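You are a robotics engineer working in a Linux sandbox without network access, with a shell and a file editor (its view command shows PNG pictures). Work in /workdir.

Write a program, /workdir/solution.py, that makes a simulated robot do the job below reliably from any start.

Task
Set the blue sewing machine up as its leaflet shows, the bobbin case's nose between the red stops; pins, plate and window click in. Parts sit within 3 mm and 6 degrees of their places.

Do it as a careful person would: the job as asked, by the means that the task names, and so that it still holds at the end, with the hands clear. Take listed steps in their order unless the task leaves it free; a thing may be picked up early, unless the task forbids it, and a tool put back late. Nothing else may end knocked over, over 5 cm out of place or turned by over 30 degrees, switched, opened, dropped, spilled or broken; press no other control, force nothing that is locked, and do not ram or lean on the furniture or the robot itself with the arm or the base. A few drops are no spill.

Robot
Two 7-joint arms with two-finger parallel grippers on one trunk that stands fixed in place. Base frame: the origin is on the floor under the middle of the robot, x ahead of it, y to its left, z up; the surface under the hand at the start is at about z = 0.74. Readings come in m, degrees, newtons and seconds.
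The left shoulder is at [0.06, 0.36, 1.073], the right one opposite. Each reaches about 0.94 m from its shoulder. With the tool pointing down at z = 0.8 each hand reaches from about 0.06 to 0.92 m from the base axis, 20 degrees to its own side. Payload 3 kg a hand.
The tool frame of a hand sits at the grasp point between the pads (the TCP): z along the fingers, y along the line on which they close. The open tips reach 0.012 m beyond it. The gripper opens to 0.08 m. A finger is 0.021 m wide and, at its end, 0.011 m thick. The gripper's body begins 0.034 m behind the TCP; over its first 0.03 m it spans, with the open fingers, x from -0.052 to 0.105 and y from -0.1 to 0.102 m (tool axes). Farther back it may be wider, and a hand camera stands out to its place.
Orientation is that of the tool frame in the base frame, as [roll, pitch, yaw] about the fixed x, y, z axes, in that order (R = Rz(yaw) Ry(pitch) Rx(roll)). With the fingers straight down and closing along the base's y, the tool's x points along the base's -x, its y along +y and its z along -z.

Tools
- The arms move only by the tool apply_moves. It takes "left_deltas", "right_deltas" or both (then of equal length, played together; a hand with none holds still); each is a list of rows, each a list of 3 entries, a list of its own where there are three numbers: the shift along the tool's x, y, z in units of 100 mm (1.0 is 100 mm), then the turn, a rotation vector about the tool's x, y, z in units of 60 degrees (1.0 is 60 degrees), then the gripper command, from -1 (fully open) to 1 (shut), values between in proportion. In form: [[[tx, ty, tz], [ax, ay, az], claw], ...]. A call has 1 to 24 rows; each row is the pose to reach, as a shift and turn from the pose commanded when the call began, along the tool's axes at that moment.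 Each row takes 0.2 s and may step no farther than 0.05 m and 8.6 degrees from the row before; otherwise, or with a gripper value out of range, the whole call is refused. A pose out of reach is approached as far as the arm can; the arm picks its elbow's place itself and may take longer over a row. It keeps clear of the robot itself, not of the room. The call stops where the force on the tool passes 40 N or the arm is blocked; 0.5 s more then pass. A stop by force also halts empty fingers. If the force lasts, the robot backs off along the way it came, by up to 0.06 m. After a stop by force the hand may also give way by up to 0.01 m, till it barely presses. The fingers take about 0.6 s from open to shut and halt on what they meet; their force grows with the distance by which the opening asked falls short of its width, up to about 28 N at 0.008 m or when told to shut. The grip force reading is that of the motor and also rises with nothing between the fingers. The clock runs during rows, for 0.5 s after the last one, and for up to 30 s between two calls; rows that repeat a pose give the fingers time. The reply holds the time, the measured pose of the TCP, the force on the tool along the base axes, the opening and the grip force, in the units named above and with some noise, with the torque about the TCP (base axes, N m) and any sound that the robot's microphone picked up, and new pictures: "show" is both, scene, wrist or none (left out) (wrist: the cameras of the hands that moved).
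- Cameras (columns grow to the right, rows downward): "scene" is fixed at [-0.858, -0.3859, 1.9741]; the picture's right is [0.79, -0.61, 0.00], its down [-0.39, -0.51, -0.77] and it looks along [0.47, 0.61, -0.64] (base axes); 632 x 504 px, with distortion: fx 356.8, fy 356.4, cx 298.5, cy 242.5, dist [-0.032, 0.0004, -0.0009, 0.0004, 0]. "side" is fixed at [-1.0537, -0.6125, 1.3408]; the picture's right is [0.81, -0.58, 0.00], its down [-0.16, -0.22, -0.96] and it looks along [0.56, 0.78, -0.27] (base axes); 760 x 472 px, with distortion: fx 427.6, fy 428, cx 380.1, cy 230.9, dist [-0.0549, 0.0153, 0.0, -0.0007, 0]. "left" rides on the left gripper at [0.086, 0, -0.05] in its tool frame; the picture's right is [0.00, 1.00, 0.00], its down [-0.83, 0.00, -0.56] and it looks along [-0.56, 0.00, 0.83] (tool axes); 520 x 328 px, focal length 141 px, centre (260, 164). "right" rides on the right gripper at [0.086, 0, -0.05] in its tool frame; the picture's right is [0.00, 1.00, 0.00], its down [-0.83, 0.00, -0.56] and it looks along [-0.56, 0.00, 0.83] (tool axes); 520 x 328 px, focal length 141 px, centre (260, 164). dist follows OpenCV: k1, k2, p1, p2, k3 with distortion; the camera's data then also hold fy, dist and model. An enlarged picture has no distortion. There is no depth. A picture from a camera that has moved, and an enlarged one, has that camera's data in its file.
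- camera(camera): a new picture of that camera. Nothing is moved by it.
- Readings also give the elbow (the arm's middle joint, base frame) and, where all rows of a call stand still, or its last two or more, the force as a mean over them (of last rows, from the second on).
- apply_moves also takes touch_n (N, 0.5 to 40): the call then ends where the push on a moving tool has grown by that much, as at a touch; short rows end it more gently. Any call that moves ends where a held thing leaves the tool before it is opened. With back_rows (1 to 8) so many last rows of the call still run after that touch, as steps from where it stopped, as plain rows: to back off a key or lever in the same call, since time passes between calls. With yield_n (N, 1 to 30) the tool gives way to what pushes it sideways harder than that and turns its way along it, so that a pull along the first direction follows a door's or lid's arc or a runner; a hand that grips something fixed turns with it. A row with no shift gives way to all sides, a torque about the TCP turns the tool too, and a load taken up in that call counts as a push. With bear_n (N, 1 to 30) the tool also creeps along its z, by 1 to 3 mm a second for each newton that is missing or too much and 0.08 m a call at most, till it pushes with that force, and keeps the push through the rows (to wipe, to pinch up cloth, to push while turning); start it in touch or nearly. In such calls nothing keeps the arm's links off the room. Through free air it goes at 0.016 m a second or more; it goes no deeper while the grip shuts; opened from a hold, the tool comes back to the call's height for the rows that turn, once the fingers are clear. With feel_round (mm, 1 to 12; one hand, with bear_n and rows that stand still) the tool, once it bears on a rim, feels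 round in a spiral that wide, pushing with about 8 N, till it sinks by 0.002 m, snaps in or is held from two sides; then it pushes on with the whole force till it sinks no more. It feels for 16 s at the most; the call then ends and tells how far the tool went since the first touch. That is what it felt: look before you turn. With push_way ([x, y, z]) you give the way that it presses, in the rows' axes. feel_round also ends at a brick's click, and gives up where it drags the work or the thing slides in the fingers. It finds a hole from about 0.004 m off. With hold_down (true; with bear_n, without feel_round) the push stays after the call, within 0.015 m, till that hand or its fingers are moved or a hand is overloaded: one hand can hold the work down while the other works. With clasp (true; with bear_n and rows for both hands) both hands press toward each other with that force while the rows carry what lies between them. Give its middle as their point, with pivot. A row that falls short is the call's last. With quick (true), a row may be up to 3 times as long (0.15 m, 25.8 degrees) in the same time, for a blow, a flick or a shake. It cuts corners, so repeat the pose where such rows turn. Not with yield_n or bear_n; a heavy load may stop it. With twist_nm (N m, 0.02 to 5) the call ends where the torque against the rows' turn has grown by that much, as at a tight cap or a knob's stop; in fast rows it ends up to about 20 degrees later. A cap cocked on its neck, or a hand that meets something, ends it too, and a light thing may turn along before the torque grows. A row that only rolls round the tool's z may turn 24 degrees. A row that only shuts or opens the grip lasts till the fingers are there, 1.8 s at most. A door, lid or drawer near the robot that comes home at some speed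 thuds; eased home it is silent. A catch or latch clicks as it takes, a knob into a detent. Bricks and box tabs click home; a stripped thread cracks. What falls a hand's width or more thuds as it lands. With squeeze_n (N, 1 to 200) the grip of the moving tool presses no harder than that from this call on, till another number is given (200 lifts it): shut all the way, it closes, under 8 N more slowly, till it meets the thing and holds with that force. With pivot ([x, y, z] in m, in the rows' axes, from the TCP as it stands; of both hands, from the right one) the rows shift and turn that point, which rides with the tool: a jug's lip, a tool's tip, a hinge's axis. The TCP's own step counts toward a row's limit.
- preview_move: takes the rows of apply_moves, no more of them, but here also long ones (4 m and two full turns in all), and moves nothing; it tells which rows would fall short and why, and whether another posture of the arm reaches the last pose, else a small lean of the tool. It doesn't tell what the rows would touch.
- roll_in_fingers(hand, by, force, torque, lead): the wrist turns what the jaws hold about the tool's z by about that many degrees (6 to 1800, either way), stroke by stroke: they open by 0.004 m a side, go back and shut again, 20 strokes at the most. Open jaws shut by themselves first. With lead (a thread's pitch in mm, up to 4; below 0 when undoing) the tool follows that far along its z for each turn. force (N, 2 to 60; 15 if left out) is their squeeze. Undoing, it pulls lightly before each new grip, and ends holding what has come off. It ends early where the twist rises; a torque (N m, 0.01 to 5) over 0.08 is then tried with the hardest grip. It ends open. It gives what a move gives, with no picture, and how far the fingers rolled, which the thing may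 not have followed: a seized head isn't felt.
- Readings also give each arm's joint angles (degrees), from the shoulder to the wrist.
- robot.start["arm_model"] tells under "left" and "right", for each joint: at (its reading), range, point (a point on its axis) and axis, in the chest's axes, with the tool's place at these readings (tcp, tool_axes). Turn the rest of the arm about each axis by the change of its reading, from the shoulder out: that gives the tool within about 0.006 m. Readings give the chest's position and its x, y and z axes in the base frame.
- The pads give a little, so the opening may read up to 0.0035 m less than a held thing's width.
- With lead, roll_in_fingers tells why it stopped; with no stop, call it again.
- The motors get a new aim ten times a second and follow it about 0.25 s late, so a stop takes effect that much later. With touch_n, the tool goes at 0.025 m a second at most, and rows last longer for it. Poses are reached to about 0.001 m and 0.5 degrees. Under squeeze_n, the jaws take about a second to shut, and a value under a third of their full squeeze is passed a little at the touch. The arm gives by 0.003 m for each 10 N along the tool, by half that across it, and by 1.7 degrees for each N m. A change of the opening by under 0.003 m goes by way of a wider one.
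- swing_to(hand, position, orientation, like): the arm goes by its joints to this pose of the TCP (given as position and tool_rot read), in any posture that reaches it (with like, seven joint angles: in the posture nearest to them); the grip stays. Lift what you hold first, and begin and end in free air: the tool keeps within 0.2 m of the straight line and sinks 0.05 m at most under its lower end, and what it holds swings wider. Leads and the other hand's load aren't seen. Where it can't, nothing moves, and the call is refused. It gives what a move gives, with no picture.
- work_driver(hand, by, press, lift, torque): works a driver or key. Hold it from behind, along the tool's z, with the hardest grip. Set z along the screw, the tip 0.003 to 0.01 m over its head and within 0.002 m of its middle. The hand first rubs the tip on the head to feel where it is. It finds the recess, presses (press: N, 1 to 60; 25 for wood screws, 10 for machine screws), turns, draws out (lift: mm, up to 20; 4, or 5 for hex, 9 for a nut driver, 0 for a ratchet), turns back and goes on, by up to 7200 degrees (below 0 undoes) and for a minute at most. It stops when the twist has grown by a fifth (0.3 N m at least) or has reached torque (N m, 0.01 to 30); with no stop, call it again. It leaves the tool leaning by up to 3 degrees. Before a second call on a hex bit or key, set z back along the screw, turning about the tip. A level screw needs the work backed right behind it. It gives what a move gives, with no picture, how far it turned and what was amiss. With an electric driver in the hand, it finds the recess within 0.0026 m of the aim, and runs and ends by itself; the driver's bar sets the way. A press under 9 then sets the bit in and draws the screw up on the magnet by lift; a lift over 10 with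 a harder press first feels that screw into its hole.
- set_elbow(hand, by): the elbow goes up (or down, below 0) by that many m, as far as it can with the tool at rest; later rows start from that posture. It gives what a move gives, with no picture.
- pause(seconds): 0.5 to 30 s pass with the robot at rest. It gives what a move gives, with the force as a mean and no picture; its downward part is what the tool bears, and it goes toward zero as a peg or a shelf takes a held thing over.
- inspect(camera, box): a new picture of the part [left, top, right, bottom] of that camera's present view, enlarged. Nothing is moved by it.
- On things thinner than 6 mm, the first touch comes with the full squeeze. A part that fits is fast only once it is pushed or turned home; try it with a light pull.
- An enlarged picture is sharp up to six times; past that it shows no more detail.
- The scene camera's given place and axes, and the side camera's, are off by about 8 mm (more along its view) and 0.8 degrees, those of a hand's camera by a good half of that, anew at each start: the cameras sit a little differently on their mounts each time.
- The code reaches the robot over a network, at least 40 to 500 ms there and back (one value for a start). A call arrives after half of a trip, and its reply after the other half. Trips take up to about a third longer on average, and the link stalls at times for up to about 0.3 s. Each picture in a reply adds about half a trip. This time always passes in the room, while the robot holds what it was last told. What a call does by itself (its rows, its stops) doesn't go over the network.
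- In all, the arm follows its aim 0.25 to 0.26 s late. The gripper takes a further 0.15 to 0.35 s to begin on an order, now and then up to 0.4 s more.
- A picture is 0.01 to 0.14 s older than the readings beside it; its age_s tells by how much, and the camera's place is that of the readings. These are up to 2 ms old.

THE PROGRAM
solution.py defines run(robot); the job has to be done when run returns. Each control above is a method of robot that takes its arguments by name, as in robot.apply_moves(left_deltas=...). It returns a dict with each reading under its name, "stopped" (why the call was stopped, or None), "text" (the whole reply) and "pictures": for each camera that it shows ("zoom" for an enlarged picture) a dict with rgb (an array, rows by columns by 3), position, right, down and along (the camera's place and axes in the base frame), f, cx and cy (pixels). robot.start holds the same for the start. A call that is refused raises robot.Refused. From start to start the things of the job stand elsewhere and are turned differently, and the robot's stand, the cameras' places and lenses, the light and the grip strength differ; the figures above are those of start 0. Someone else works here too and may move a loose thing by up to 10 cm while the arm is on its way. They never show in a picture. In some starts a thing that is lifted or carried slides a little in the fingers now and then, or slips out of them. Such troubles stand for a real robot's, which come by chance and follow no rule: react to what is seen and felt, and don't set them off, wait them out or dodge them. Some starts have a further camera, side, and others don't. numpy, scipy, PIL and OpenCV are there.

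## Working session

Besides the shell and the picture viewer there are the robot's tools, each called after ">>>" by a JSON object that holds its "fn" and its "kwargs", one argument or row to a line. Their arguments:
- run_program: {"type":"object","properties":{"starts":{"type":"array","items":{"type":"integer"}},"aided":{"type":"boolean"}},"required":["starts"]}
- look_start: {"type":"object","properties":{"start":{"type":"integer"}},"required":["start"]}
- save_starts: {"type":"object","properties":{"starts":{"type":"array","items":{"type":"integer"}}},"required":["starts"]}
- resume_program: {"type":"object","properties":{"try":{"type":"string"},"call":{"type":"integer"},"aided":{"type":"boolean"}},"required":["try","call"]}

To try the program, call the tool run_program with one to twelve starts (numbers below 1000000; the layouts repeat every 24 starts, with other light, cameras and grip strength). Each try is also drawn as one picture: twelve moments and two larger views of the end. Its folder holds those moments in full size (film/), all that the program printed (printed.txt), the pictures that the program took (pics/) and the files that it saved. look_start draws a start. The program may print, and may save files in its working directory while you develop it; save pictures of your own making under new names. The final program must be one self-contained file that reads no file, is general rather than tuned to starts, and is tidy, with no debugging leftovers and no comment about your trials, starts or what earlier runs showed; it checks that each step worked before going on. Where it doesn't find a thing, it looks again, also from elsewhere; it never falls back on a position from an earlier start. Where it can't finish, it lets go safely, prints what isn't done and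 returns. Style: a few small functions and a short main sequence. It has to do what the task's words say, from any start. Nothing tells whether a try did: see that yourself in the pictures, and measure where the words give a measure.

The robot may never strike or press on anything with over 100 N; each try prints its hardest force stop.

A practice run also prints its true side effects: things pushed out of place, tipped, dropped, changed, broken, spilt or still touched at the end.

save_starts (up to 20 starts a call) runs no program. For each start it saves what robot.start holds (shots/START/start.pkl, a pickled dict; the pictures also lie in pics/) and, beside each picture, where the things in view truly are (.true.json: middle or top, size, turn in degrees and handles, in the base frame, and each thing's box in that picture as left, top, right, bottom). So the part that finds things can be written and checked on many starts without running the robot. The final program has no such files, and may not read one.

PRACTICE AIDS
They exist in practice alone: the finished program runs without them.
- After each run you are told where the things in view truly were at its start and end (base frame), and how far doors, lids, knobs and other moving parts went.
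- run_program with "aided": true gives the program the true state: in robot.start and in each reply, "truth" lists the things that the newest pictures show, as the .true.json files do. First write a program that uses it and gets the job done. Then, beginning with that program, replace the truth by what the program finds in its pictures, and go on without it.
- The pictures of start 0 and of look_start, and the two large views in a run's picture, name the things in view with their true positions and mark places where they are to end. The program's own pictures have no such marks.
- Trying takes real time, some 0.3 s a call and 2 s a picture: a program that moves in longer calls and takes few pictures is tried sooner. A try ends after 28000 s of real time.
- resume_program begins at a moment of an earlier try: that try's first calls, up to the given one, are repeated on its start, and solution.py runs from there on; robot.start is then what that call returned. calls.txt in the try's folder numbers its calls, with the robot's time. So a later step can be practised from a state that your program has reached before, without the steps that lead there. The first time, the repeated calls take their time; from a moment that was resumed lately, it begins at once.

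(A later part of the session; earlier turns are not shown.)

```bash
cd /workdir && cat src/a_geo.py src/b_shapes.py src/c_vision.py
```

```text
"""Sets the blue sewing machine up as its leaflet shows.

Lengths are in mm and angles in degrees; poses are 4 x 4 matrices in the base frame.
The left hand fits the parts of the bed, the right hand those of the top. Everything is found by
matching the outlines of the things' shapes to pictures from the hand cameras.
"""
from dataclasses import dataclass, field, replace
from functools import cached_property
from itertools import islice, product

import cv2
import numpy as np
from numpy.linalg import inv, norm
from scipy.ndimage import map_coordinates
from scipy.optimize import least_squares
from scipy.spatial.transform import Rotation


class Trouble(Exception):
    """A step did not work."""


# ---------------------------------------------------------------- poses and solids

def turn(vector):
    return cv2.Rodrigues(np.radians(np.array(vector, float)))[0]


def frame(xyz=(0, 0, 0), yaw=0, pitch=0, roll=0):
    pose = np.eye(4)
    pose[:3, :3] = turn((0, 0, yaw)) @ turn((0, pitch, 0)) @ turn((roll, 0, 0))
    pose[:3, 3] = xyz
    return pose


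def turn_vector(pose):
    return Rotation.from_matrix(pose[:3, :3]).as_rotvec(degrees=True)


def tool(xyz, yaw=0, tilt=0):
    """Pose of a hand whose fingers point down, tipped forward by tilt and then turned by yaw."""
    return frame(xyz, yaw, -tilt) @ np.diag([-1.0, 1.0, -1.0, 1.0])


def moved(pose, shift, spin=(0, 0, 0)):
    """The pose shifted along, and turned on the spot about, the base axes."""
    result = np.eye(4)
    result[:3, :3], result[:3, 3] = turn(spin) @ pose[:3, :3], pose[:3, 3] + shift
    return result


def raised(pose, height):
    return moved(pose, (0, 0, height))


def at(pose, points):
    return np.asarray(points, float) @ pose[:3, :3].T + pose[:3, 3]


def heading(pose):
    return np.degrees(np.arctan2(pose[1, 0], pose[0, 0]))


def unit(vectors):
    return vectors / (norm(vectors, axis=-1, keepdims=True) + 1e-9)


def box(x0, x1, y0, y1, z0, z1):
    """A solid is its middle, its half sizes and whether it is round."""
    return (x0 + x1) / 2, (y0 + y1) / 2, (z0 + z1) / 2, (x1 - x0) / 2, (y1 - y0) / 2, (z1 - z0) / 2, 0


def cylinder(r, z0, z1, x=0, y=0):
    return x, y, (z0 + z1) / 2, r, r, (z1 - z0) / 2, 1


def distance(solids, points):
    """Signed distance of each point from the nearest of the solids."""
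    nearest = np.full(points.shape[:-1], np.inf)
    for *middle, a, b, c, is_round in solids:
        x, y, z = np.moveaxis(abs(points - middle), -1, 0)
        gaps = np.array([np.hypot(x, y) - a, z - c] if is_round else [x - a, y - b, z - c])
        nearest = np.minimum(nearest, norm(np.maximum(gaps, 0), axis=0) + np.minimum(gaps.max(0), 0))
    return nearest


def skin(solids, spacing=13):
    """Points spread over the surfaces of the solids."""
    points = [np.empty((0, 3))]
    for *middle, a, b, c, is_round in solids:
        grid = np.array(list(product(*(np.linspace(-1, 1, int(2 * h / spacing) + 2) for h in (a, b, c)))))
        grid = grid[abs(grid).max(1) == 1]
        if is_round:
            grid[:, :2] = unit(grid[:, :2]) * abs(grid[:, :2]).max(1, keepdims=True)
        points.append(middle + grid * (a, b, c))
    return np.vstack(points)


def ring(r, z, x=0, y=0, count=40):
    """An edge is rows of a point and the edge's direction there."""
    angle = np.arange(count) * 2 * np.pi / count
    cos, sin, zero = np.cos(angle), np.sin(angle), np.zeros(count)
    return np.c_[x + r * cos, y + r * sin, z + zero, -sin, cos, zero]


def line(start, end, count=12):
    way = np.subtract(end, start)
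    return np.c_[start + np.linspace(0.12, 0.88, count)[:, None] * way, np.tile(unit(way), (count, 1))]


def rim(x0, x1, y0, y1, z, count=12):
    corners = [(x0, y0, z), (x1, y0, z), (x1, y1, z), (x0, y1, z)]
    return np.vstack([line(corners[i - 1], corners[i], count) for i in range(4)])


# ---------------------------------------------------------------- the things' shapes

@dataclass(eq=False)
class Shape:
    """A thing in its own axes, with the origin under its middle."""
    solids: list
    edges: list = field(default_factory=list)     # edges that show from above
    colours: list = field(default_factory=list)   # (colour, points that have it)
    flanks: list = field(default_factory=list)    # round walls: (radius, height, radius, height)
    period: int = 0                               # the turn after which it looks the same; 0 if round
    level: float = 0                              # how high above the table it is laid out
    pointer: object = None                        # rates a turn by a picture, where the outline tells it poorly

    @property
    def height(self):
        return max(solid[2] + solid[5] for solid in self.solids)

    @property
    def radius(self):
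        return max(max(abs(x) + a, abs(y) + b) for x, y, _, a, b, _, _ in self.solids)

    @cached_property
    def points(self):
        return skin(self.solids)

    @cached_property
    def slender_points(self):
        """Points on the parts that could pass between the points of another shape."""
        return skin([solid for solid in self.solids if max(solid[3:5]) < 8], 6)


def dots(r, z, x=0, y=0):
    return ring(r, z, x, y, 8)[:, :3]


def bobbin_shape(filling):
    return Shape([cylinder(10.2, 0, 11.7)], [ring(10.2, 11.6), ring(2.95, 11.5, count=16)],
                 [("grey", dots(9.5, 11.7)), (filling, ring(6.8, 11.2, count=17)[:, :3])])


def red_nose(view, pose):
    """How well the red mark on the bobbin case's nose lies along the pose's x axis."""
    r, g, _ = view.patch(pose, np.arange(18, 25), np.arange(-2.4, 2.5, 0.2), 11.5)
    return (r - g).mean()


def rib_lines(view, pose):
    """How sharply the faint edges of the window's rib run along the pose's y axis."""
    return (np.diff(view.patch(pose, np.arange(-8, 8, 0.4), np.arange(-9, 10), 6).mean(2)) ** 2).sum()


TABLE, TRAY_LEVEL = 740, 13
HOOK = Shape([cylinder(21, 0, 11)], [ring(20.95, 10.7), ring(15.3, 10.4), ring(20.8, 0.2)],
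             [("grey", dots(18, 11)), ("grey", dots(5, 3))], [(21, 3, 21, 10)])
CASE = Shape([cylinder(15, 0, 11.5), box(14, 26, -3, 3, 7, 11.5)],
             [ring(14.93, 11.5)[2:-1], ring(10.85, 11.5)],
             [("dark", dots(13, 11.5)), ("red", dots(1, 11.5, 21))], [(15, 3, 15, 11)], 360, pointer=red_nose)
WOUND_BOBBIN, BARE_BOBBIN = bobbin_shape("teal"), bobbin_shape("grey")
PLATE = Shape([box(-26.5, 26.5, -41, 41, 0, 5)],
              [ring(17.66, 4.9), ring(13.85, 2.4), rim(-26.5, 26.5, -41, 41, 4.8)],
              [("grey", dots(22, 5)), ("grey", dots(5, 5, 0, 32)), ("grey", dots(5, 5, 0, -32))],
              period=180, level=TRAY_LEVEL)
WINDOW = Shape([cylinder(17, 0, 2.5), box(-3, 3, -11, 11, 0, 10)],
               [ring(16.93, 2.4), ring(16.93, 0.2)], [("blue", dots(13, 2.5))],
               period=180, level=TRAY_LEVEL, pointer=rib_lines)
ATTACHMENT = Shape([box(-21, 21, -78, 78, 0, 52)], [rim(-21.15, 21.15, -77.9, 77.9, 52, 20)],
                   [("blue", rim(-15, 15, -70, 70, 52, 4)[:, :3])], period=180)
PIN = Shape([cylinder(4.5, 0, 14), cylinder(3, 0, 94)], [ring(4.5, 14, count=16)],
            [("grey", dots(0.5, 93))], [(3, 10, 3, 98)])
FELT = Shape([cylinder(23, 0, 4)], [ring(22.98, 3.8), ring(22.98, 1), ring(3.72, 3.8, count=24)],
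             [("red", dots(19, 4)), ("red", dots(8, 4))], level=TRAY_LEVEL)
SPOOL = Shape([cylinder(14.5, 53.4, 56.2), cylinder(13.4, 0, 56), cylinder(14.5, 0.6, 3)],
              [ring(14.53, 56.2), ring(3.44, 56.2, count=20), ring(14.53, 53.4), ring(14.53, 0.6)],
              [("light", dots(9, 56.2))], [(13.4, 5, 13.4, 50)])
CONE = Shape([cylinder(12.5, 0, 95.6), cylinder(14.3, 0, 85), cylinder(17, 0, 44), cylinder(20, 0, 4)],
             [ring(12.5, 95.6), ring(8.34, 95.6), ring(20, 0)], [("yellow", dots(10.4, 95.6))], [(19.4, 8, 14.7, 80)])
HOLDER = Shape([cylinder(16.6, 0, 3.5), cylinder(7.5, 0, 13)],
               [ring(16.65, 3.5), ring(7.52, 13, count=24), ring(3.84, 13, count=12)],
               [("dark", dots(14, 3.5)), ("dark", dots(5.5, 13))])
TRAY = Shape([box(-35, 35, -160, 160, 0, 8)])
PIN_BLOCK = Shape([box(-22, 22, -50, 50, 0, 20)],
                  [rim(-22, 22, -50, 50, 20), ring(5, 20, 0, 27.5, 12), ring(5, 20, 0, -27.5, 12)],
                  [("wood", rim(-17, 17, -45, 45, 20, 4)[:, :3])], period=180)

# The machine's x axis points to its back and its y axis to its needle end.
WELL, PEGS, WINDER = (-18, 105), (-72.5, 75.3), (39.2, -128)
LEFT_HOLE, RIGHT_HOLE = (52, 20), (52, -60)
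BASE_TOP, WELL_FLOOR, LEDGE, BED_TOP, MACHINE_TOP = 18.3, 47.4, 67.3, 72, 240
MACHINE_SOLIDS = [
    box(-97, 97, -166, 166, 0, BASE_TOP), box(-97, 97, -166, -9, 0, BED_TOP),              # base
    box(-50, -45, -9, 160, 0, BED_TOP), box(9, 75, -9, 160, 0, BED_TOP),                   # bed around the well
    box(-50, 9, -9, 63.4, 0, BED_TOP), box(-50, 9, 146.6, 160, 0, BED_TOP),
    box(-50, 9, 60, 67, 0, LEDGE), box(-50, 9, 143, 150, 0, LEDGE),
    box(15, 85, -162, -45, 0, 230), box(15, 85, 78, 163, 125, 230),                        # pillar, head
    box(14, 86, -165, 167, 190, MACHINE_TOP), box(16, 50, 94, 114, 70, 125),               # arm, needle
    box(-12, 15, -140, -84, 107, 163), box(10, 90, -190, -160, 145, 225),                  # dial, handwheel
    box(4, 15, 102, 108, 195, 215), cylinder(6, 230, 254, 45, 105),                        # thread guides
    cylinder(3, 230, 258, *WINDER), cylinder(5, 230, 253, 38, -147)]                       # winder, its stop
MACHINE = Shape(MACHINE_SOLIDS,
                [rim(14, 86, -165, 167, MACHINE_TOP - 1, 16), rim(-45, 9, 63.4, 146.6, BED_TOP, 6),
                 line((-50, -9, BED_TOP), (-50, 160, BED_TOP)), line((-50, -9, BED_TOP), (15, -9, BED_TOP), 6),
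                 line((-97, -166, BED_TOP), (-97, -9, BED_TOP)), line((-97, -9, BASE_TOP), (-97, 166, BASE_TOP))],
                [("blue", rim(-85, -30, -150, -25, BED_TOP, 4)[:, :3]), ("dark", dots(12, BED_TOP, *WELL)),
                 ("blue", line((-85, 0, BASE_TOP), (-85, 160, BASE_TOP))[:, :3]),
                 ("light", rim(-40, 0, 5, 50, BED_TOP, 3)[:, :3])], period=360)
MACHINE_HOLES = Shape(MACHINE_SOLIDS, [ring(4.79, MACHINE_TOP, *LEFT_HOLE), ring(4.79, MACHINE_TOP, *RIGHT_HOLE)],
                      period=360)
UNKNOWN = Shape([box(-200, 280, 170, 650, 0, 102)])     # where parts may stand before they have been seen
LEAFLET = Shape([box(280, 380, 210, 590, 0, 270)])

BODY = [box(-32, 32, -102, 102, -125, -34), box(-52, -25, -20, 20, -84, -44), cylinder(44, -170, -112),
        box(72, 108, -22, 22, -86, -50), box(25, 80, -8, 8, -98, -72)]


def fingers(opening):
    """Points on the two tapering fingers."""
    return np.array([(x, side * (opening / 2 + share * min(26, 18.3 - 0.32 * z)), z) for x, side, share, z
                     in product((-10.5, 0, 10.5), (-1, 1), (0, 0.5, 1), (12, 7, 2, -4, -14, -24, -34))])


@dataclass
class Hold:
    """How a thing is held. A way to do so is a yaw, a tilt and an offset of the hand."""
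    width: float
    height: float                 # of the fingers' lowest corner above the thing's bottom
    tilts: tuple                  # the best first; below 0 the camera is on the upper side
    yaws: tuple = tuple(range(0, 360, 15))
    offsets: tuple = ((0, 0),)    # of the tips from the thing's middle, in the hand's level axes
    gap: float = 5                # between each open finger and the thing
    edge: float = 6               # how far toward the tips' lower edge a tilted hand holds it

    def grip(self, yaw, tilt, offset=(0, 0)):
        """The thing's pose in the tool's axes."""
        edge = self.edge * np.clip(tilt / 24, -1, 1)
        height = self.height + (10.5 - abs(edge)) * abs(np.sin(np.radians(tilt)))
        return inv(frame(yaw=yaw) @ tool((*offset, height), 0, tilt) @ frame((-edge, 0, -12)))


@dataclass(eq=False)
class Thing:
    name: str
    shape: Shape
    pose: np.ndarray = None       # None while its place is not known

    def distance(self, points):
        return distance(self.shape.solids, at(inv(self.pose), points))


# ---------------------------------------------------------------- vision

CAMERA = frame((86, 0, -50), 90, 0, -34.25)     # in the tool's axes


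class View:
    """A picture from a hand at that pose. mount is the camera's shift and turn from its stated place."""

    def __init__(self, picture, hand, mount):
        self.hand = hand
        self.focal, self.middle = picture["f"], np.array([picture["cx"], picture["cy"]]) - 0.5
        self.rgb = cv2.GaussianBlur(picture["rgb"].astype(np.float32), (0, 0), 0.8)
        self.size = np.array(self.rgb.shape[1::-1])
        self.remount(mount)

    def remount(self, mount):
        self.pose = self.hand @ CAMERA @ moved(np.eye(4), mount[:3], mount[3:])
        self.eye = self.pose[:3, 3]

    def project(self, points):
        seen = (points - self.eye) @ self.pose[:3, :3]
        return self.middle + self.focal * seen[..., :2] / np.maximum(seen[..., 2:], 1)

    def scale(self, point):
        """Pixels per mm at a point."""
        return self.focal / max((point - self.eye) @ self.pose[:3, 2], 20)

    def inside(self, pixels):
        return ((pixels > 2) & (pixels < self.size - 3)).all(-1)

    def read(self, image, points, shifts):
        """The image's value at each of the points after each of the shifts; zero outside the picture."""
        start, shifts = np.float32((points - self.eye) @ self.pose[:3, :3]), np.float32(shifts @ self.pose[:3, :3])
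        zoom = self.focal / np.maximum(start[:, 2] + shifts[:, 2:], 1)
        column, row = (np.clip((start[:, k] + shifts[:, k, None]) * zoom + float(self.middle[k] + 1.5),
                               0, int(self.size[k] + 1)).astype(np.int32) for k in (0, 1))
        return np.pad(image, 1)[row, column]

    def patch(self, pose, xs, ys, z):
        """The logarithms of red, green and blue on a level grid in the pose's axes."""
        pixels = self.project(at(pose, [[(x, y, z) for y in ys] for x in xs]))
        return self.shades(pixels)

    def shades(self, pixels):
        rows_columns = [pixels[..., 1], pixels[..., 0]]
        return np.log([12 + map_coordinates(self.rgb[..., k], rows_columns, order=1, mode="nearest") for k in range(3)])

    def normals(self, points, directions):
        along = unit(self.project(points + 0.1 * directions) - self.project(points))
        return along[..., ::-1] * (1, -1)

    @cached_property
    def colours(self):
        """Masks of the pixels of each colour, taking the greyest part of the picture for white balance."""
        logs = np.log(self.rgb + 6)
        sample = logs[::4, ::4].reshape(-1, 3)
        grey = sample[(np.ptp(sample, axis=1) < 0.25) & (sample[:, 1] > 3.7)]
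        r, g, b = np.moveaxis(logs - (np.median(grey, 0) if len(grey) > 50 else 4.7), -1, 0)
        plain = (abs(r - g) < 0.2) & (abs(b - g) < 0.2)
        return {"red": r - g > 0.6, "teal": g - r > 0.2, "yellow": g - b > 0.6, "blue": b - r > 0.17,
                "wood": (r - g > 0.15) & (r - g < 0.6) & (g - b > 0.2), "dark": (g < -0.35) & (r - g < 0.4),
                "grey": plain & (g > -0.75), "light": plain & (g > -0.25)}

    def grain(self, blur):
        """Direction of the edges as a complex image of doubled angles, near 1 in size on any clear edge."""
        logs = cv2.GaussianBlur(np.log(self.rgb + 12), (0, 0), 0.6 * blur)
        slope = ((cv2.Sobel(logs, -1, 1, 0) + 1j * cv2.Sobel(logs, -1, 0, 1)) ** 2).sum(2)
        return slope / (abs(slope) + 12 * np.median(abs(slope)) + 1e-6)

    def edges_near(self, points, directions, reach):
        """The strongest edge within reach of each point: its pixel, its normal and whether there is one."""
        pixels, normals = self.project(points), self.normals(points, directions)
        span = max(2.0, reach * self.scale(points.mean(0)))
        steps = np.arange(-span - 1, span + 1.01, 0.5)
        across = pixels[:, None] + steps[:, None] * normals[:, None]
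        strip = across + np.multiply.outer((-1.5, 0, 1.5), normals[:, None, ::-1] * (1, -1))
        shades = self.shades(strip).mean(1)
        slope = norm(shades[..., 2:] - shades[..., :-2], axis=0)
        peak = np.clip(slope.argmax(1), 1, slope.shape[1] - 2)
        before, top, after = (slope[np.arange(len(points)), peak + k] for k in (-1, 0, 1))
        offset = steps[peak + 1] + 0.25 * np.clip((before - after) / (before - 2 * top + after - 1e-9), -2, 2)
        found = (top > 0.03) & (top >= before) & (top >= after) & self.inside(pixels)
        return pixels + offset[:, None] * normals, normals, found


def unhidden(points, eye, things):
    """Which of the points no thing hides from the eye."""
    rays = points[:, None] + np.geomspace(1.5, 200, 30)[:, None] * unit(eye - points)[:, None]
    rays = np.where((norm(rays - points[:, None], axis=2) < norm(eye - points, axis=1)[:, None])[..., None], rays, eye)
    return np.all([thing.distance(rays).min(1) > -0.4 for thing in things], axis=0)


def outline(view, shape, pose, others=()):
    """The edges of a shape at that pose that the view shows, in the shape's own axes."""
    x, y, _ = at(inv(pose), view.eye)
    edges = list(shape.edges)
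    for (r0, z0, r1, z1), side in product(shape.flanks, (-1, 1)):
        angle = np.arctan2(y, x) + side * np.arccos(min(1, r0 / np.hypot(x, y)))
        out = np.array([np.cos(angle), np.sin(angle)])
        edges.append(line((*r0 * out, z0), (*r1 * out, z1), int(np.clip(abs(z1 - z0) / 2, 5, 30))))
    edges = np.vstack(edges)
    return edges[unhidden(at(pose, edges[:, :3]), view.eye, [Thing("", shape, pose), *others])]


def search(view, shape, centre, spans, yaws=(0,), step=1.5, count=3, others=(), axes=None):
    """The best few poses for the shape on a grid of shifts (spans, along the axes or those of centre) and turns."""
    grid = np.stack(np.meshgrid(*(np.arange(-(s // step), s // step + 1) * step for s in spans)), -1)
    grid = grid.reshape(-1, 3) @ (centre if axes is None else axes)[:3, :3].T
    grain = view.grain(max(1.0, 0.6 * step * view.scale(centre[:3, 3])))
    masks = [(view.colours[name], points) for name, points in shape.colours]
    found = np.empty((0, 5))
    for yaw in yaws:
        pose, shifts, tint = centre @ frame(yaw=yaw), grid, np.ones(len(grid))
        for mask, points in masks:
            tint = tint * np.minimum(1, 3 * view.read(mask, at(pose, points), shifts).mean(1))
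            shifts, tint = shifts[tint > 0.5], tint[tint > 0.5]
        if len(shifts):
            pose, shifts = moved(pose, np.median(shifts, 0)), shifts - np.median(shifts, 0)
            edges = outline(view, shape, pose, others)
            for some, keep in ((edges[::5], 3000), (edges, 300)) if len(edges) else ():
                points = at(pose, some[:, :3])
                normals = view.normals(points, some[:, 3:] @ pose[:3, :3].T) @ (1, -1j)
                score = (view.read(grain, points, shifts) @ normals ** 2).real * tint / len(some)
                best = np.argsort(-score)[:keep]
                shifts, tint, score = shifts[best], tint[best], score[best]
            if len(edges):
                found = np.r_[found, np.c_[score, pose[:3, 3] + shifts, np.full(len(score), yaw)]]
    poses = []
    while len(found) and len(poses) < count:
        _, *place, yaw = found[found[:, 0].argmax()]
        poses.append(moved(centre @ frame(yaw=yaw), place - centre[:3, 3]))
        found = found[norm(found[:, 1:4] - place, axis=1) > 4 * step]
    return poses


def match(view, shape, pose, reach, others=()):
    """Ties the shape's outline to the picture's edges. Gives the misfit in mm as a function of the pose."""
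    edges = outline(view, shape, pose, others)
    edges = edges[view.inside(view.project(at(pose, edges[:, :3])))]
    if len(edges) < 10:
        return lambda trial: np.full(10, 9.0)
    points = at(pose, edges[:, :3])
    pixels, normals, found = view.edges_near(points, edges[:, 3:] @ pose[:3, :3].T, reach)
    scale = view.scale(points.mean(0))
    return lambda trial: np.where(found, ((view.project(at(trial, edges[:, :3])) - pixels) * normals).sum(1) / scale, 9)


def refine(views, shape, pose, slack, others=(), reaches=(1.5, 0.8, 0.6), axes=None):
    """Fits the pose to the views. slack: how far it may be off along and about the axes or its own (0: held)."""
    axes = pose if axes is None else axes
    within = inv(axes) @ pose

    def varied(change):
        change = change * slack
        return axes @ moved(np.eye(4), change[:3], change[3:]) @ within

    change = np.zeros(6)
    for reach in reaches:
        misfits = [match(view, shape, varied(change), reach, others) for view in views]
        change = least_squares(lambda c: np.concatenate([m(varied(c)) for m in misfits] + [0.3 * c]), change,
                               loss="cauchy", f_scale=0.2, max_nfev=25).x
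    return varied(change)


def align(view, shape, pose, others=(), reaches=(1.5, 0.8, 0.6)):
    """Fits the place and turn of a thing that stands on something level."""
    pose = refine([view], shape, pose, (3, 3, 0, 0, 0, 5 * bool(shape.period and not shape.pointer)), others, reaches)
    for span, step in ((shape.period / 2, 3), (3, 0.5)) if shape.pointer else ():
        turns = [pose @ frame(yaw=yaw) for yaw in np.arange(-span, span, step)]
        pose = max(turns, key=lambda turned: shape.pointer(view, turned))
    return pose


def agreement(view, shape, pose, others=()):
    """How well the picture's edges run along the shape's outline, from 0 to 1."""
    edges = outline(view, shape, pose, others)
    points = at(pose, edges[:, :3])
    normals = view.normals(points, edges[:, 3:] @ pose[:3, :3].T) @ (1, -1j)
    grain = view.grain(max(1.0, 0.4 * view.scale(pose[:3, 3])))
    return (view.read(grain, points, np.zeros((1, 3)))[0] @ normals ** 2).real / max(len(edges), 15)


def fit_mount(views, shape, pose, span):
    """The camera mount and the shape's pose (known within span) that best explain all views, and how many do."""
    matches = []
    for view in views:
        for guess in search(view, shape, pose, (span, span, 0), (-2, -1, 0, 1, 2) if shape.period else (0,), count=1):
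            guess = refine([view], shape, guess, (9, 9, 9, 0, 0, 3))
            if agreement(view, shape, guess) > 0.65:
                matches.append((view, match(view, shape, guess, 0.6)))

    def misfit(x):
        for view in views:
            view.remount(x[:6])
        return np.concatenate([m(moved(pose, (*x[6:8], 0), (0, 0, x[8]))) for _, m in matches]
                              + [x[:6] / (8, 8, 8, 1, 1, 1)])

    x = np.zeros(9)
    for scale in (2, 0.2):
        x = least_squares(misfit, x, loss="cauchy", f_scale=scale).x
    print("  mount", len(matches), "of", len(views), np.median(abs(misfit(x))))
    return x[:6], moved(pose, (*x[6:8], 0), (0, 0, x[8])), len(matches)
```

```bash
cd /workdir && cat src/d_arm.py src/e_find.py
```

```text
# ---------------------------------------------------------------- an arm

BODY_POINTS = skin(BODY)
REACH = 712                                         # from the shoulder to the wrist


class Arm:
    def __init__(self, robot, side, things):
        self.robot, self.side, self.things = robot, side, things
        self.sign = 1 if side == "left" else -1
        self.shoulder = 1000 * np.add(robot.start["arm_model"][side]["point"][0], robot.start["chest position"])
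        self.focal, self.mount = robot.start["pictures"][side]["f"], np.zeros(6)
        self.held, self.grip = None, None           # the thing in the fingers and its pose in the tool's axes
        self.other, self.clicks = None, 0
        self.note(robot.start)
        self.opening = 80

    def note(self, reply):
        roll, pitch, yaw = reply[self.side + "_tool_rot"]
        self.pose = frame(1000 * np.array(reply[self.side + "_position"]), yaw, pitch, roll)
        self.width, self.joints = 1000 * reply[self.side + "_gripper_width"], reply[self.side + "_joint angles"]
        if self.held:
            self.held.pose = self.pose @ self.grip

    def rows(self, poses):
        rows, spin, claw = [], np.zeros(3), float(np.clip(1 - self.opening / 40, -1, 1))
        for step in inv(self.pose) @ np.array(poses):
            short = turn_vector(step)
            spin = min(short, short - 360 * unit(short), key=lambda way: norm(way - spin))
            rows.append([(step[:3, 3] / 100).tolist(), (spin / 60).tolist(), claw])
        return {self.side + "_deltas": rows}

    def play(self, poses, **options):
        """Runs through the poses. Gives why it stopped, or None."""
        for first in range(0, len(poses), 24):
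            reply = self.robot.apply_moves(**self.rows(poses[first:first + 24]), show="none", **options)
            self.note(reply)
            self.clicks += reply["text"].count("snap") - reply["text"].count("pop")
            if self.held and "left the tool" in reply["text"]:
                name, self.held = self.held.name, None
                raise Trouble(f"the {name} slipped out of the fingers")
            if reply["stopped"] or "out of reach" in reply["text"] and norm((self.pose - poses[first:first + 24][-1])[:3, 3]) > 3:
                return reply["stopped"] or "out of reach"

    def split(self, pose):
        """An orientation as the lean of the fingers and a yaw within the range of the last joint."""
        axis = np.cross((0, 0, -1), pose[:3, 2])
        lean = unit(axis) * np.degrees(np.arccos(np.clip(-pose[2, 2], -1, 1)))
        least = -225 if self.sign > 0 else -135
        return np.r_[lean, (heading(moved(pose, 0, -lean) @ tool(0)) - least) % 360 + least]

    def between(self, waypoints, step=35, angle=7.5):
        """Poses along straight lines through the waypoints, without the first."""
        poses = []
        for start, end in zip(waypoints, waypoints[1:]):
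            a, b = np.r_[start[:3, 3], self.split(start)], np.r_[end[:3, 3], self.split(end)]
            count = int(max(norm((b - a)[:3]) / step, 1.1 * norm((b - a)[3:]) / angle)) + 1
            poses += [moved(tool(x[:3], x[6]), 0, x[3:6]) for x in np.linspace(a, b, count + 1)[1:]]
        return poses

    def go(self, *waypoints, step=35):
        poses = self.between([self.pose, *waypoints], step)
        stopped = self.play(poses + poses[-1:])
        if stopped:
            raise Trouble(f"the {self.side} hand was stopped: {stopped}")

    def settle(self, goal, within=0.35, tries=4):
        """Comes to the goal closely: a dying wiggle frees the joints from their friction."""
        for _ in range(tries):
            if norm((self.pose - goal)[:3, 3]) < within:
                return
            sizes = np.linspace(1, 0, 9) * (-1) ** np.arange(9)
            self.play([moved(goal, s * np.array([1.3, 1.3, 0.6]), s * np.full(3, 0.4)) for s in sizes], touch_n=10)

    def touch(self, goal, force, step=1.0):
        """Moves slowly toward the goal. Tells whether it met that force on the way."""
        return self.play(self.between([self.pose, goal], step), touch_n=force) is not None

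    def feel_round(self, width, force):
        """Bears down and feels round in a spiral until the held thing sinks."""
        self.play([self.pose] * 3, bear_n=force, feel_round=width, push_way=(-self.pose[2, :3]).tolist())

    def set_opening(self, opening, squeeze=200):
        self.opening = opening
        self.play([self.pose] * 2, squeeze_n=squeeze)

    def wrist(self, pose):
        hub = at(pose, (0, 0, -207))
        back = self.shoulder - hub
        return hub, hub + 88 * unit(back - pose[:3, 2] * (back @ pose[:3, 2]))

    def spare_reach(self, pose):
        """How far the arm is from being stretched, or from the end of its wrist's joints."""
        wrist = self.wrist(pose)[1] - self.shoulder
        length, level = norm(wrist), norm(wrist[:2])
        if length > REACH:
            return REACH - length
        slope = np.degrees(np.arctan2(-wrist[2], level) + np.arccos((length ** 2 + 47600) / (786 * length))) + 12
        forward = np.degrees(np.arctan2(pose[:2, 2] @ wrist[:2] / level, -pose[2, 2]))
        spin = self.sign * (self.split(pose)[3] - np.degrees(np.arctan2(wrist[1], wrist[0])))
        return min(REACH - length, 3 * (120 - slope - forward), 2 * (108 - spin), 2 * (spin + 198))

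    def clearance(self, pose, opening=None, ignore=(), load=None):
        """The least distance of hand, forearm and load (a thing and its grip) from everything else."""
        held, grip = load or (self.held, self.grip)
        tips = fingers(self.width if opening is None else opening)
        points = at(pose, np.vstack([BODY_POINTS, tips] + ([at(grip, held.shape.points)] if held else [])))
        hub, wrist = self.wrist(pose)
        joints = [hub, wrist] + [wrist + d * unit(self.shoulder - wrist + (0, 0, 120)) for d in (40, 80, 120, 160)]
        least = points[:len(BODY_POINTS), 2].min() - TABLE
        points, radii = np.vstack([points, joints]), np.r_[np.zeros(len(points)), np.full(len(joints), 54)]
        for thing in self.things:
            if thing.pose is not None and thing is not held and thing not in ignore:
                if thing.distance(pose[:3, 3]) < 330:
                    least = min(least, (thing.distance(points) - radii).min(),
                                distance(BODY, at(inv(pose) @ thing.pose, thing.shape.slender_points)).min(initial=99))
        return least

    def routes(self, goal):
        """Ways to the goal, the shortest first: straight, or up, across and down, nearer to the robot if need be."""
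        def aside(pose, height, back):
            lifted = raised(pose, max(0, TABLE + height - pose[2, 3]))
            return moved(lifted, back * unit((self.shoulder - pose[:3, 3]) * (1, 1, 0)))

        routes = [[goal]]
        for height, back in product((60, 120, 200, 300, 380, 440), (0, 70, 150)):
            starts = [[aside(self.pose, height, 0)], [], [aside(self.pose, 0, back)]][:3 if back else 1]
            ends = [[aside(goal, height, 0)], [], [aside(goal, 0, back)]][:3 if back else 1]
            across = [aside(self.pose, height, back), aside(goal, height, back)]
            routes += [[*start, *across, *end, goal] for start, end in product(starts, ends)]
        return sorted(routes, key=lambda r: norm(np.diff([p[:3, 3] for p in [self.pose, *r]], axis=0), axis=1).sum())

    def clear_routes(self, goal):
        """The routes that keep their distance from everything, the generous ones first."""
        ends, verdicts = [(pose[:3, 3], self.clearance(pose)) for pose in (self.pose, goal)], {}

        def has_room(pose, most, widening):
            need = min([most] + [gap - 2 + widening * norm(pose[:3, 3] - end) for end, gap in ends])
            return self.spare_reach(pose) > -8 and self.clearance(pose) > need

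        def is_clear(start, end, margins):
            key = start.tobytes(), end.tobytes(), margins
            if key not in verdicts:
                verdicts[key] = all(has_room(pose, *margins) for pose in self.between([start, end], 20, 12))
            return verdicts[key]

        if ends[1][1] > 0 and self.spare_reach(goal) > -8:
            for margins, route in product(((25, 0.1), (8, 0), (2.5, 0)), self.routes(goal)):
                if all(is_clear(start, end, margins) for start, end in zip([self.pose] + route, route)):
                    yield route

    def paced(self, route):
        """Poses along the route, the closer together the nearer it comes to anything."""
        poses = [route[0]] + self.between([b for a, b in zip([0] + route, route) if abs(a - b).max() > 1e-6])
        gaps = [self.clearance(pose) for pose in poses]
        return [pose for i in range(len(poses) - 1) for pose in
                self.between(poses[i:i + 2], max(12, 1.5 * min(gaps[i:i + 2])))] or route[-1:]

    def travel(self, goal, then=(), untwist=True):
        """Goes to the goal by a clear way, if there is one and the arm can go on to the later poses."""
        route = None
        for route in islice(self.clear_routes(goal), 2):
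            rows = self.between([self.pose, *route, *then], 400, 45)
            if "short" not in self.robot.preview_move(**self.rows(rows[:24]))["text"]:
                self.go(*self.paced([self.pose, *route]))
                return True
        if route and untwist and self.is_twisted():
            self.park()
            return self.travel(goal, then, False)
        return False

    def reach(self, goal, then=(), untwist=True):
        if not self.travel(goal, then, untwist):
            raise Trouble(f"the {self.side} hand has no clear way to {goal[:3, 3].round()}")

    def is_twisted(self):
        return max(abs(self.joints[2]), abs(self.joints[4])) > 30

    def park(self):
        """Goes to the resting place, where the upper arm stands upright and can be turned back."""
        rest = tool((570, 430 * self.sign, TABLE + 400))
        if norm(self.pose - rest) > 10:
            self.travel(rest, untwist=False) or self.reach(moved(self.pose, (rest - self.pose)[:3, 3]), untwist=False)
        if self.is_twisted() or norm(self.pose - rest) > 10:
            self.note(self.robot.swing_to(hand=self.side, position=(rest[:3, 3] / 1000).tolist(),
                                          orientation=[180, 0, 180], like=[0, 0, 0, 115, 0, 65, 0]))

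    def look(self, point, radius):
        """An enlarged picture of what lies within radius of the point."""
        x, y, depth = at(inv(self.pose @ CAMERA), point) - self.mount[:3]
        scale = self.focal / max(depth, 20)
        middle, half = (260, 164) + scale * np.array([x, y]), max(scale * radius, 20)
        half = np.minimum(np.array([520 / 328, 1]) * half, (260, 164))
        middle = np.clip(middle, half, (520, 328) - half)
        window = [int(round(v)) for v in (*middle - half, *middle + half)]
        return View(self.robot.inspect(camera=self.side, box=window)["pictures"]["zoom"], self.pose, self.mount)


def viewpoint(point, away, yaw, tilt, lean):
    """The hand's pose from which its camera sees the point that far away and lean degrees off its axis."""
    pose = tool((0, 0, 0), yaw, tilt)
    return moved(pose, point - at(pose @ CAMERA @ frame(roll=-lean), (0, 0, away)))


# ---------------------------------------------------------------- finding things

PARTS = {"left felt": FELT, "right felt": FELT, "plate": PLATE, "cone": CONE, "attachment": ATTACHMENT,
         "pin block": PIN_BLOCK, "bobbin case": CASE, "spool": SPOOL, "window": WINDOW, "wound bobbin": WOUND_BOBBIN,
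         "hook": HOOK, "bare bobbin": BARE_BOBBIN, "spool holder": HOLDER}     # the most striking first
LEVELS = (0, 8, TRAY_LEVEL, BASE_TOP, BED_TOP)      # above the table, where a stray part may lie
# Viewpoints as (distance, yaw, tilt, lean).
HOLE_VIEWS = [(250, 0, -10, -15), (220, 50, -10, -25), (250, 80, 10, 0), (160, 20, 25, -30), (135, 10, 0, 12),
              (220, -40, 0, -5), (300, 0, 30, 0)]
FELT_VIEWS = [(330, 0, 20, 0), (260, -40, 0, -5), (280, -75, -10, -25), (170, -20, 0, -20), (300, 0, -20, 0),
              (250, 50, -10, -25), (280, 80, 10, 0), (170, 30, 10, -32)]


def find_machine(arm):
    """The machine's rough pose, from the hand's whole picture."""
    for shift in ((0, 0, 0), (-60, 0, 60), (0, 100, 0), (0, -200, 0)):
        arm.go(moved(arm.pose, shift))
        view = View(arm.robot.camera(camera=arm.side)["pictures"][arm.side], arm.pose, arm.mount)
        for pose in search(view, MACHINE, frame((700, -200, TABLE)), (200, 250, 0), range(-20, 21, 5), 5, 1):
            return refine([view], MACHINE, pose, (10, 10, 0, 0, 0, 5), reaches=(6, 4, 3))
    raise Trouble("the machine was not found")


def calibrate(arm, shape, pose, point, radius, viewpoints):
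    """Looks at a shape from many sides, to learn both its pose and the camera's mount."""
    target = at(pose, point)
    views = [arm.look(target, radius) for away, yaw, tilt, lean in viewpoints
             if arm.travel(viewpoint(target, away, yaw, tilt, lean))]
    for span in (22, 6):
        arm.mount, pose, count = fit_mount(views, shape, pose, span)
    print(arm.side, len(views), arm.mount.round(2), pose[:3, 3].round(2), round(heading(pose), 2))
    if count < 4:
        raise Trouble(f"the {arm.side} camera could not be measured")
    return pose


def overview(arm, point, radius, away=370):
    """A picture of what lies around the point, from as nearly above as the arm can get."""
    x, y, _ = point - arm.shoulder
    for tilt, lean in ((-10, -10), (0, -10), (-10, 10), (0, 0), (0, 10), (10, 0), (20, 0)):
        pose = viewpoint(point, away, np.degrees(np.arctan2(y, x)) / 2, tilt, lean)
        if arm.clearance(pose) > 15 and arm.travel(pose):
            return arm.look(point, radius)


def levels_at(place, thing, things):
    """The heights of the surfaces on which the thing could lie at that place."""
    return [TABLE] + [other.pose[2, 3] + solid[2] + solid[5] for other in things
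                      if other is not thing and other.pose is not None for solid in other.shape.solids
                      if distance([solid], np.r_[at(inv(other.pose), place)[:2], solid[2]]) < 1]


def rest(view, shape, pose, levels, others):
    """Tells the height of a thing by its size in the picture. If one of the levels is near, it rests on that."""
    pose = refine([view], shape, pose, (9, 9, 15, 0, 0, 0), others)
    ray, drop = pose[:3, 3] - view.eye, min(np.subtract(levels, pose[2, 3]), key=abs)
    return moved(pose, ray / ray[2] * drop) if abs(drop) < 5 else pose


def is_possible(place, thing, things, known):
    """Whether nothing else stands at that place and, if all around is known, something bears the thing there."""
    gap = place[2] - max(levels_at(place, thing, [other for other in things if other.shape is not UNKNOWN]))
    return gap > -2 and (gap < 6 or not known)


def spot(sights, thing, things, levels):
    """The pose of the thing at one of the levels near the point of one of the sights (a view and a point), or None."""
    shape, best = thing.shape, (0.5, None)
    step = 1.5 if shape.radius < 30 else 2.5
    yaws = np.arange(0, shape.period or 1, np.degrees(2 * step / max(shape.radius, 25)))
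    for (view, point), level in product(sights, levels):
        for pose in search(view, shape, frame((*point[:2], TABLE + level)), (160, 160, 0), yaws, step, 4):
            if is_possible(pose[:3, 3], thing, things, len(levels) > 1):
                pose = align(view, shape, pose, reaches=(1.3 * step, 1, 0.8))
                score = agreement(view, shape, refine([view], shape, pose, (3, 3, 5, 0, 0, 0), reaches=(1,)))
                best = max(best, (score, pose), key=lambda item: item[0])
    print("spot", thing.name, round(best[0], 2), None if best[1] is None else best[1][:3, 3].round())
    return best[1]


def survey(arm, tiles=((-75, 230), (95, 230), (95, 490), (-75, 490))):
    """Pictures of the table beside the machine, each with the point in its middle."""
    points = [at(arm.things[0].pose, (x, y, 0)) for x, y in tiles]
    return [(view, point) for point in points if (view := overview(arm, point, 125))]


def find_parts(left, right):
    """Finds the machine and the parts, and learns the cameras' mounts. Gives the things by name."""
    things = left.things
    machine = Thing("machine", MACHINE, find_machine(right))
    unknown = Thing("unknown", UNKNOWN, machine.pose)
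    things += [machine, Thing("leaflet", LEAFLET, machine.pose), unknown]
    left.park()
    machine.pose = calibrate(right, MACHINE_HOLES, machine.pose, (52, -20, MACHINE_TOP), 45, HOLE_VIEWS)
    right.park()
    sights = survey(left)
    calibrate(left, FELT, spot(sights, Thing("felt", FELT), things, [TRAY_LEVEL]), (0, 0, 4), 30, FELT_VIEWS)
    for view, _ in sights:
        view.remount(left.mount)
    things.remove(unknown)
    for name, shape in PARTS.items():
        things.append(Thing(name, shape))
        things[-1].pose = spot(sights, things[-1], things, [shape.level])
    named = {thing.name: thing for thing in things}
    plate = named["plate"].pose
    side = np.sign(at(inv(plate), named["window"].pose[:3, 3])[1])
    things.append(Thing("tray", TRAY, plate @ frame(yaw=90 + 90 * side) @ frame((0, -90, -TRAY_LEVEL))))
    for name, y in (("left pin", 27.5), ("right pin", -27.5)):
        things.append(Thing(name, PIN, named["pin block"].pose @ frame((0, y, 6))))
    return {thing.name: thing for thing in things}


def measure(view, thing, things, guess, span=10, depth=14):
    """The thing's pose from a close view, if it is within span beside the guess and within depth above or below it."""
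    shape, others = thing.shape, [other for other in things if other.shape is PIN and other is not thing]
    for pose in search(view, shape, guess, (span, span, depth), (-6, 0, 6) if shape.period else (0,), 1, 1, others):
        levels = [guess[2, 3], TABLE + TRAY_LEVEL] + levels_at(pose[:3, 3], thing, things)
        pose = align(view, shape, rest(view, shape, pose, levels, others) if depth else pose, others)
        print("  measure", thing.name, (pose - guess)[:3, 3], round(heading(inv(guess) @ pose), 1), round(agreement(view, shape, pose, others), 2))
        if agreement(view, shape, pose, others) > 0.55:
            return pose


def find_again(arm, thing, seat):
    """Looks for a thing at its seat, around the place where it last was, and then all over the table."""
    things, last, thing.pose = arm.things, thing.pose, None
    left, right = sorted((arm, arm.other), key=lambda a: -a.sign)
    if last is not None and norm((last - seat)[:2, 3]) < 40:
        if view := overview(arm, at(seat, (0, 0, thing.shape.height)), thing.shape.radius + 25, 200):
            thing.pose = measure(view, thing, things, seat, 15, 0)
    if thing.shape is PIN and thing.pose is None:
        thing.pose = last
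    if thing.pose is None and last is not None:
        point = np.r_[last[:2, 3], TABLE]
        for looker in sorted((left, right), key=lambda a: norm(a.shoulder - point)):
            looker.other.park()
            if view := overview(looker, point, 115):
                thing.pose = spot([(view, point)], thing, things, LEVELS)
                break
    if thing.pose is None:
        right.park()
        thing.pose = spot(survey(left), thing, things, LEVELS)
```

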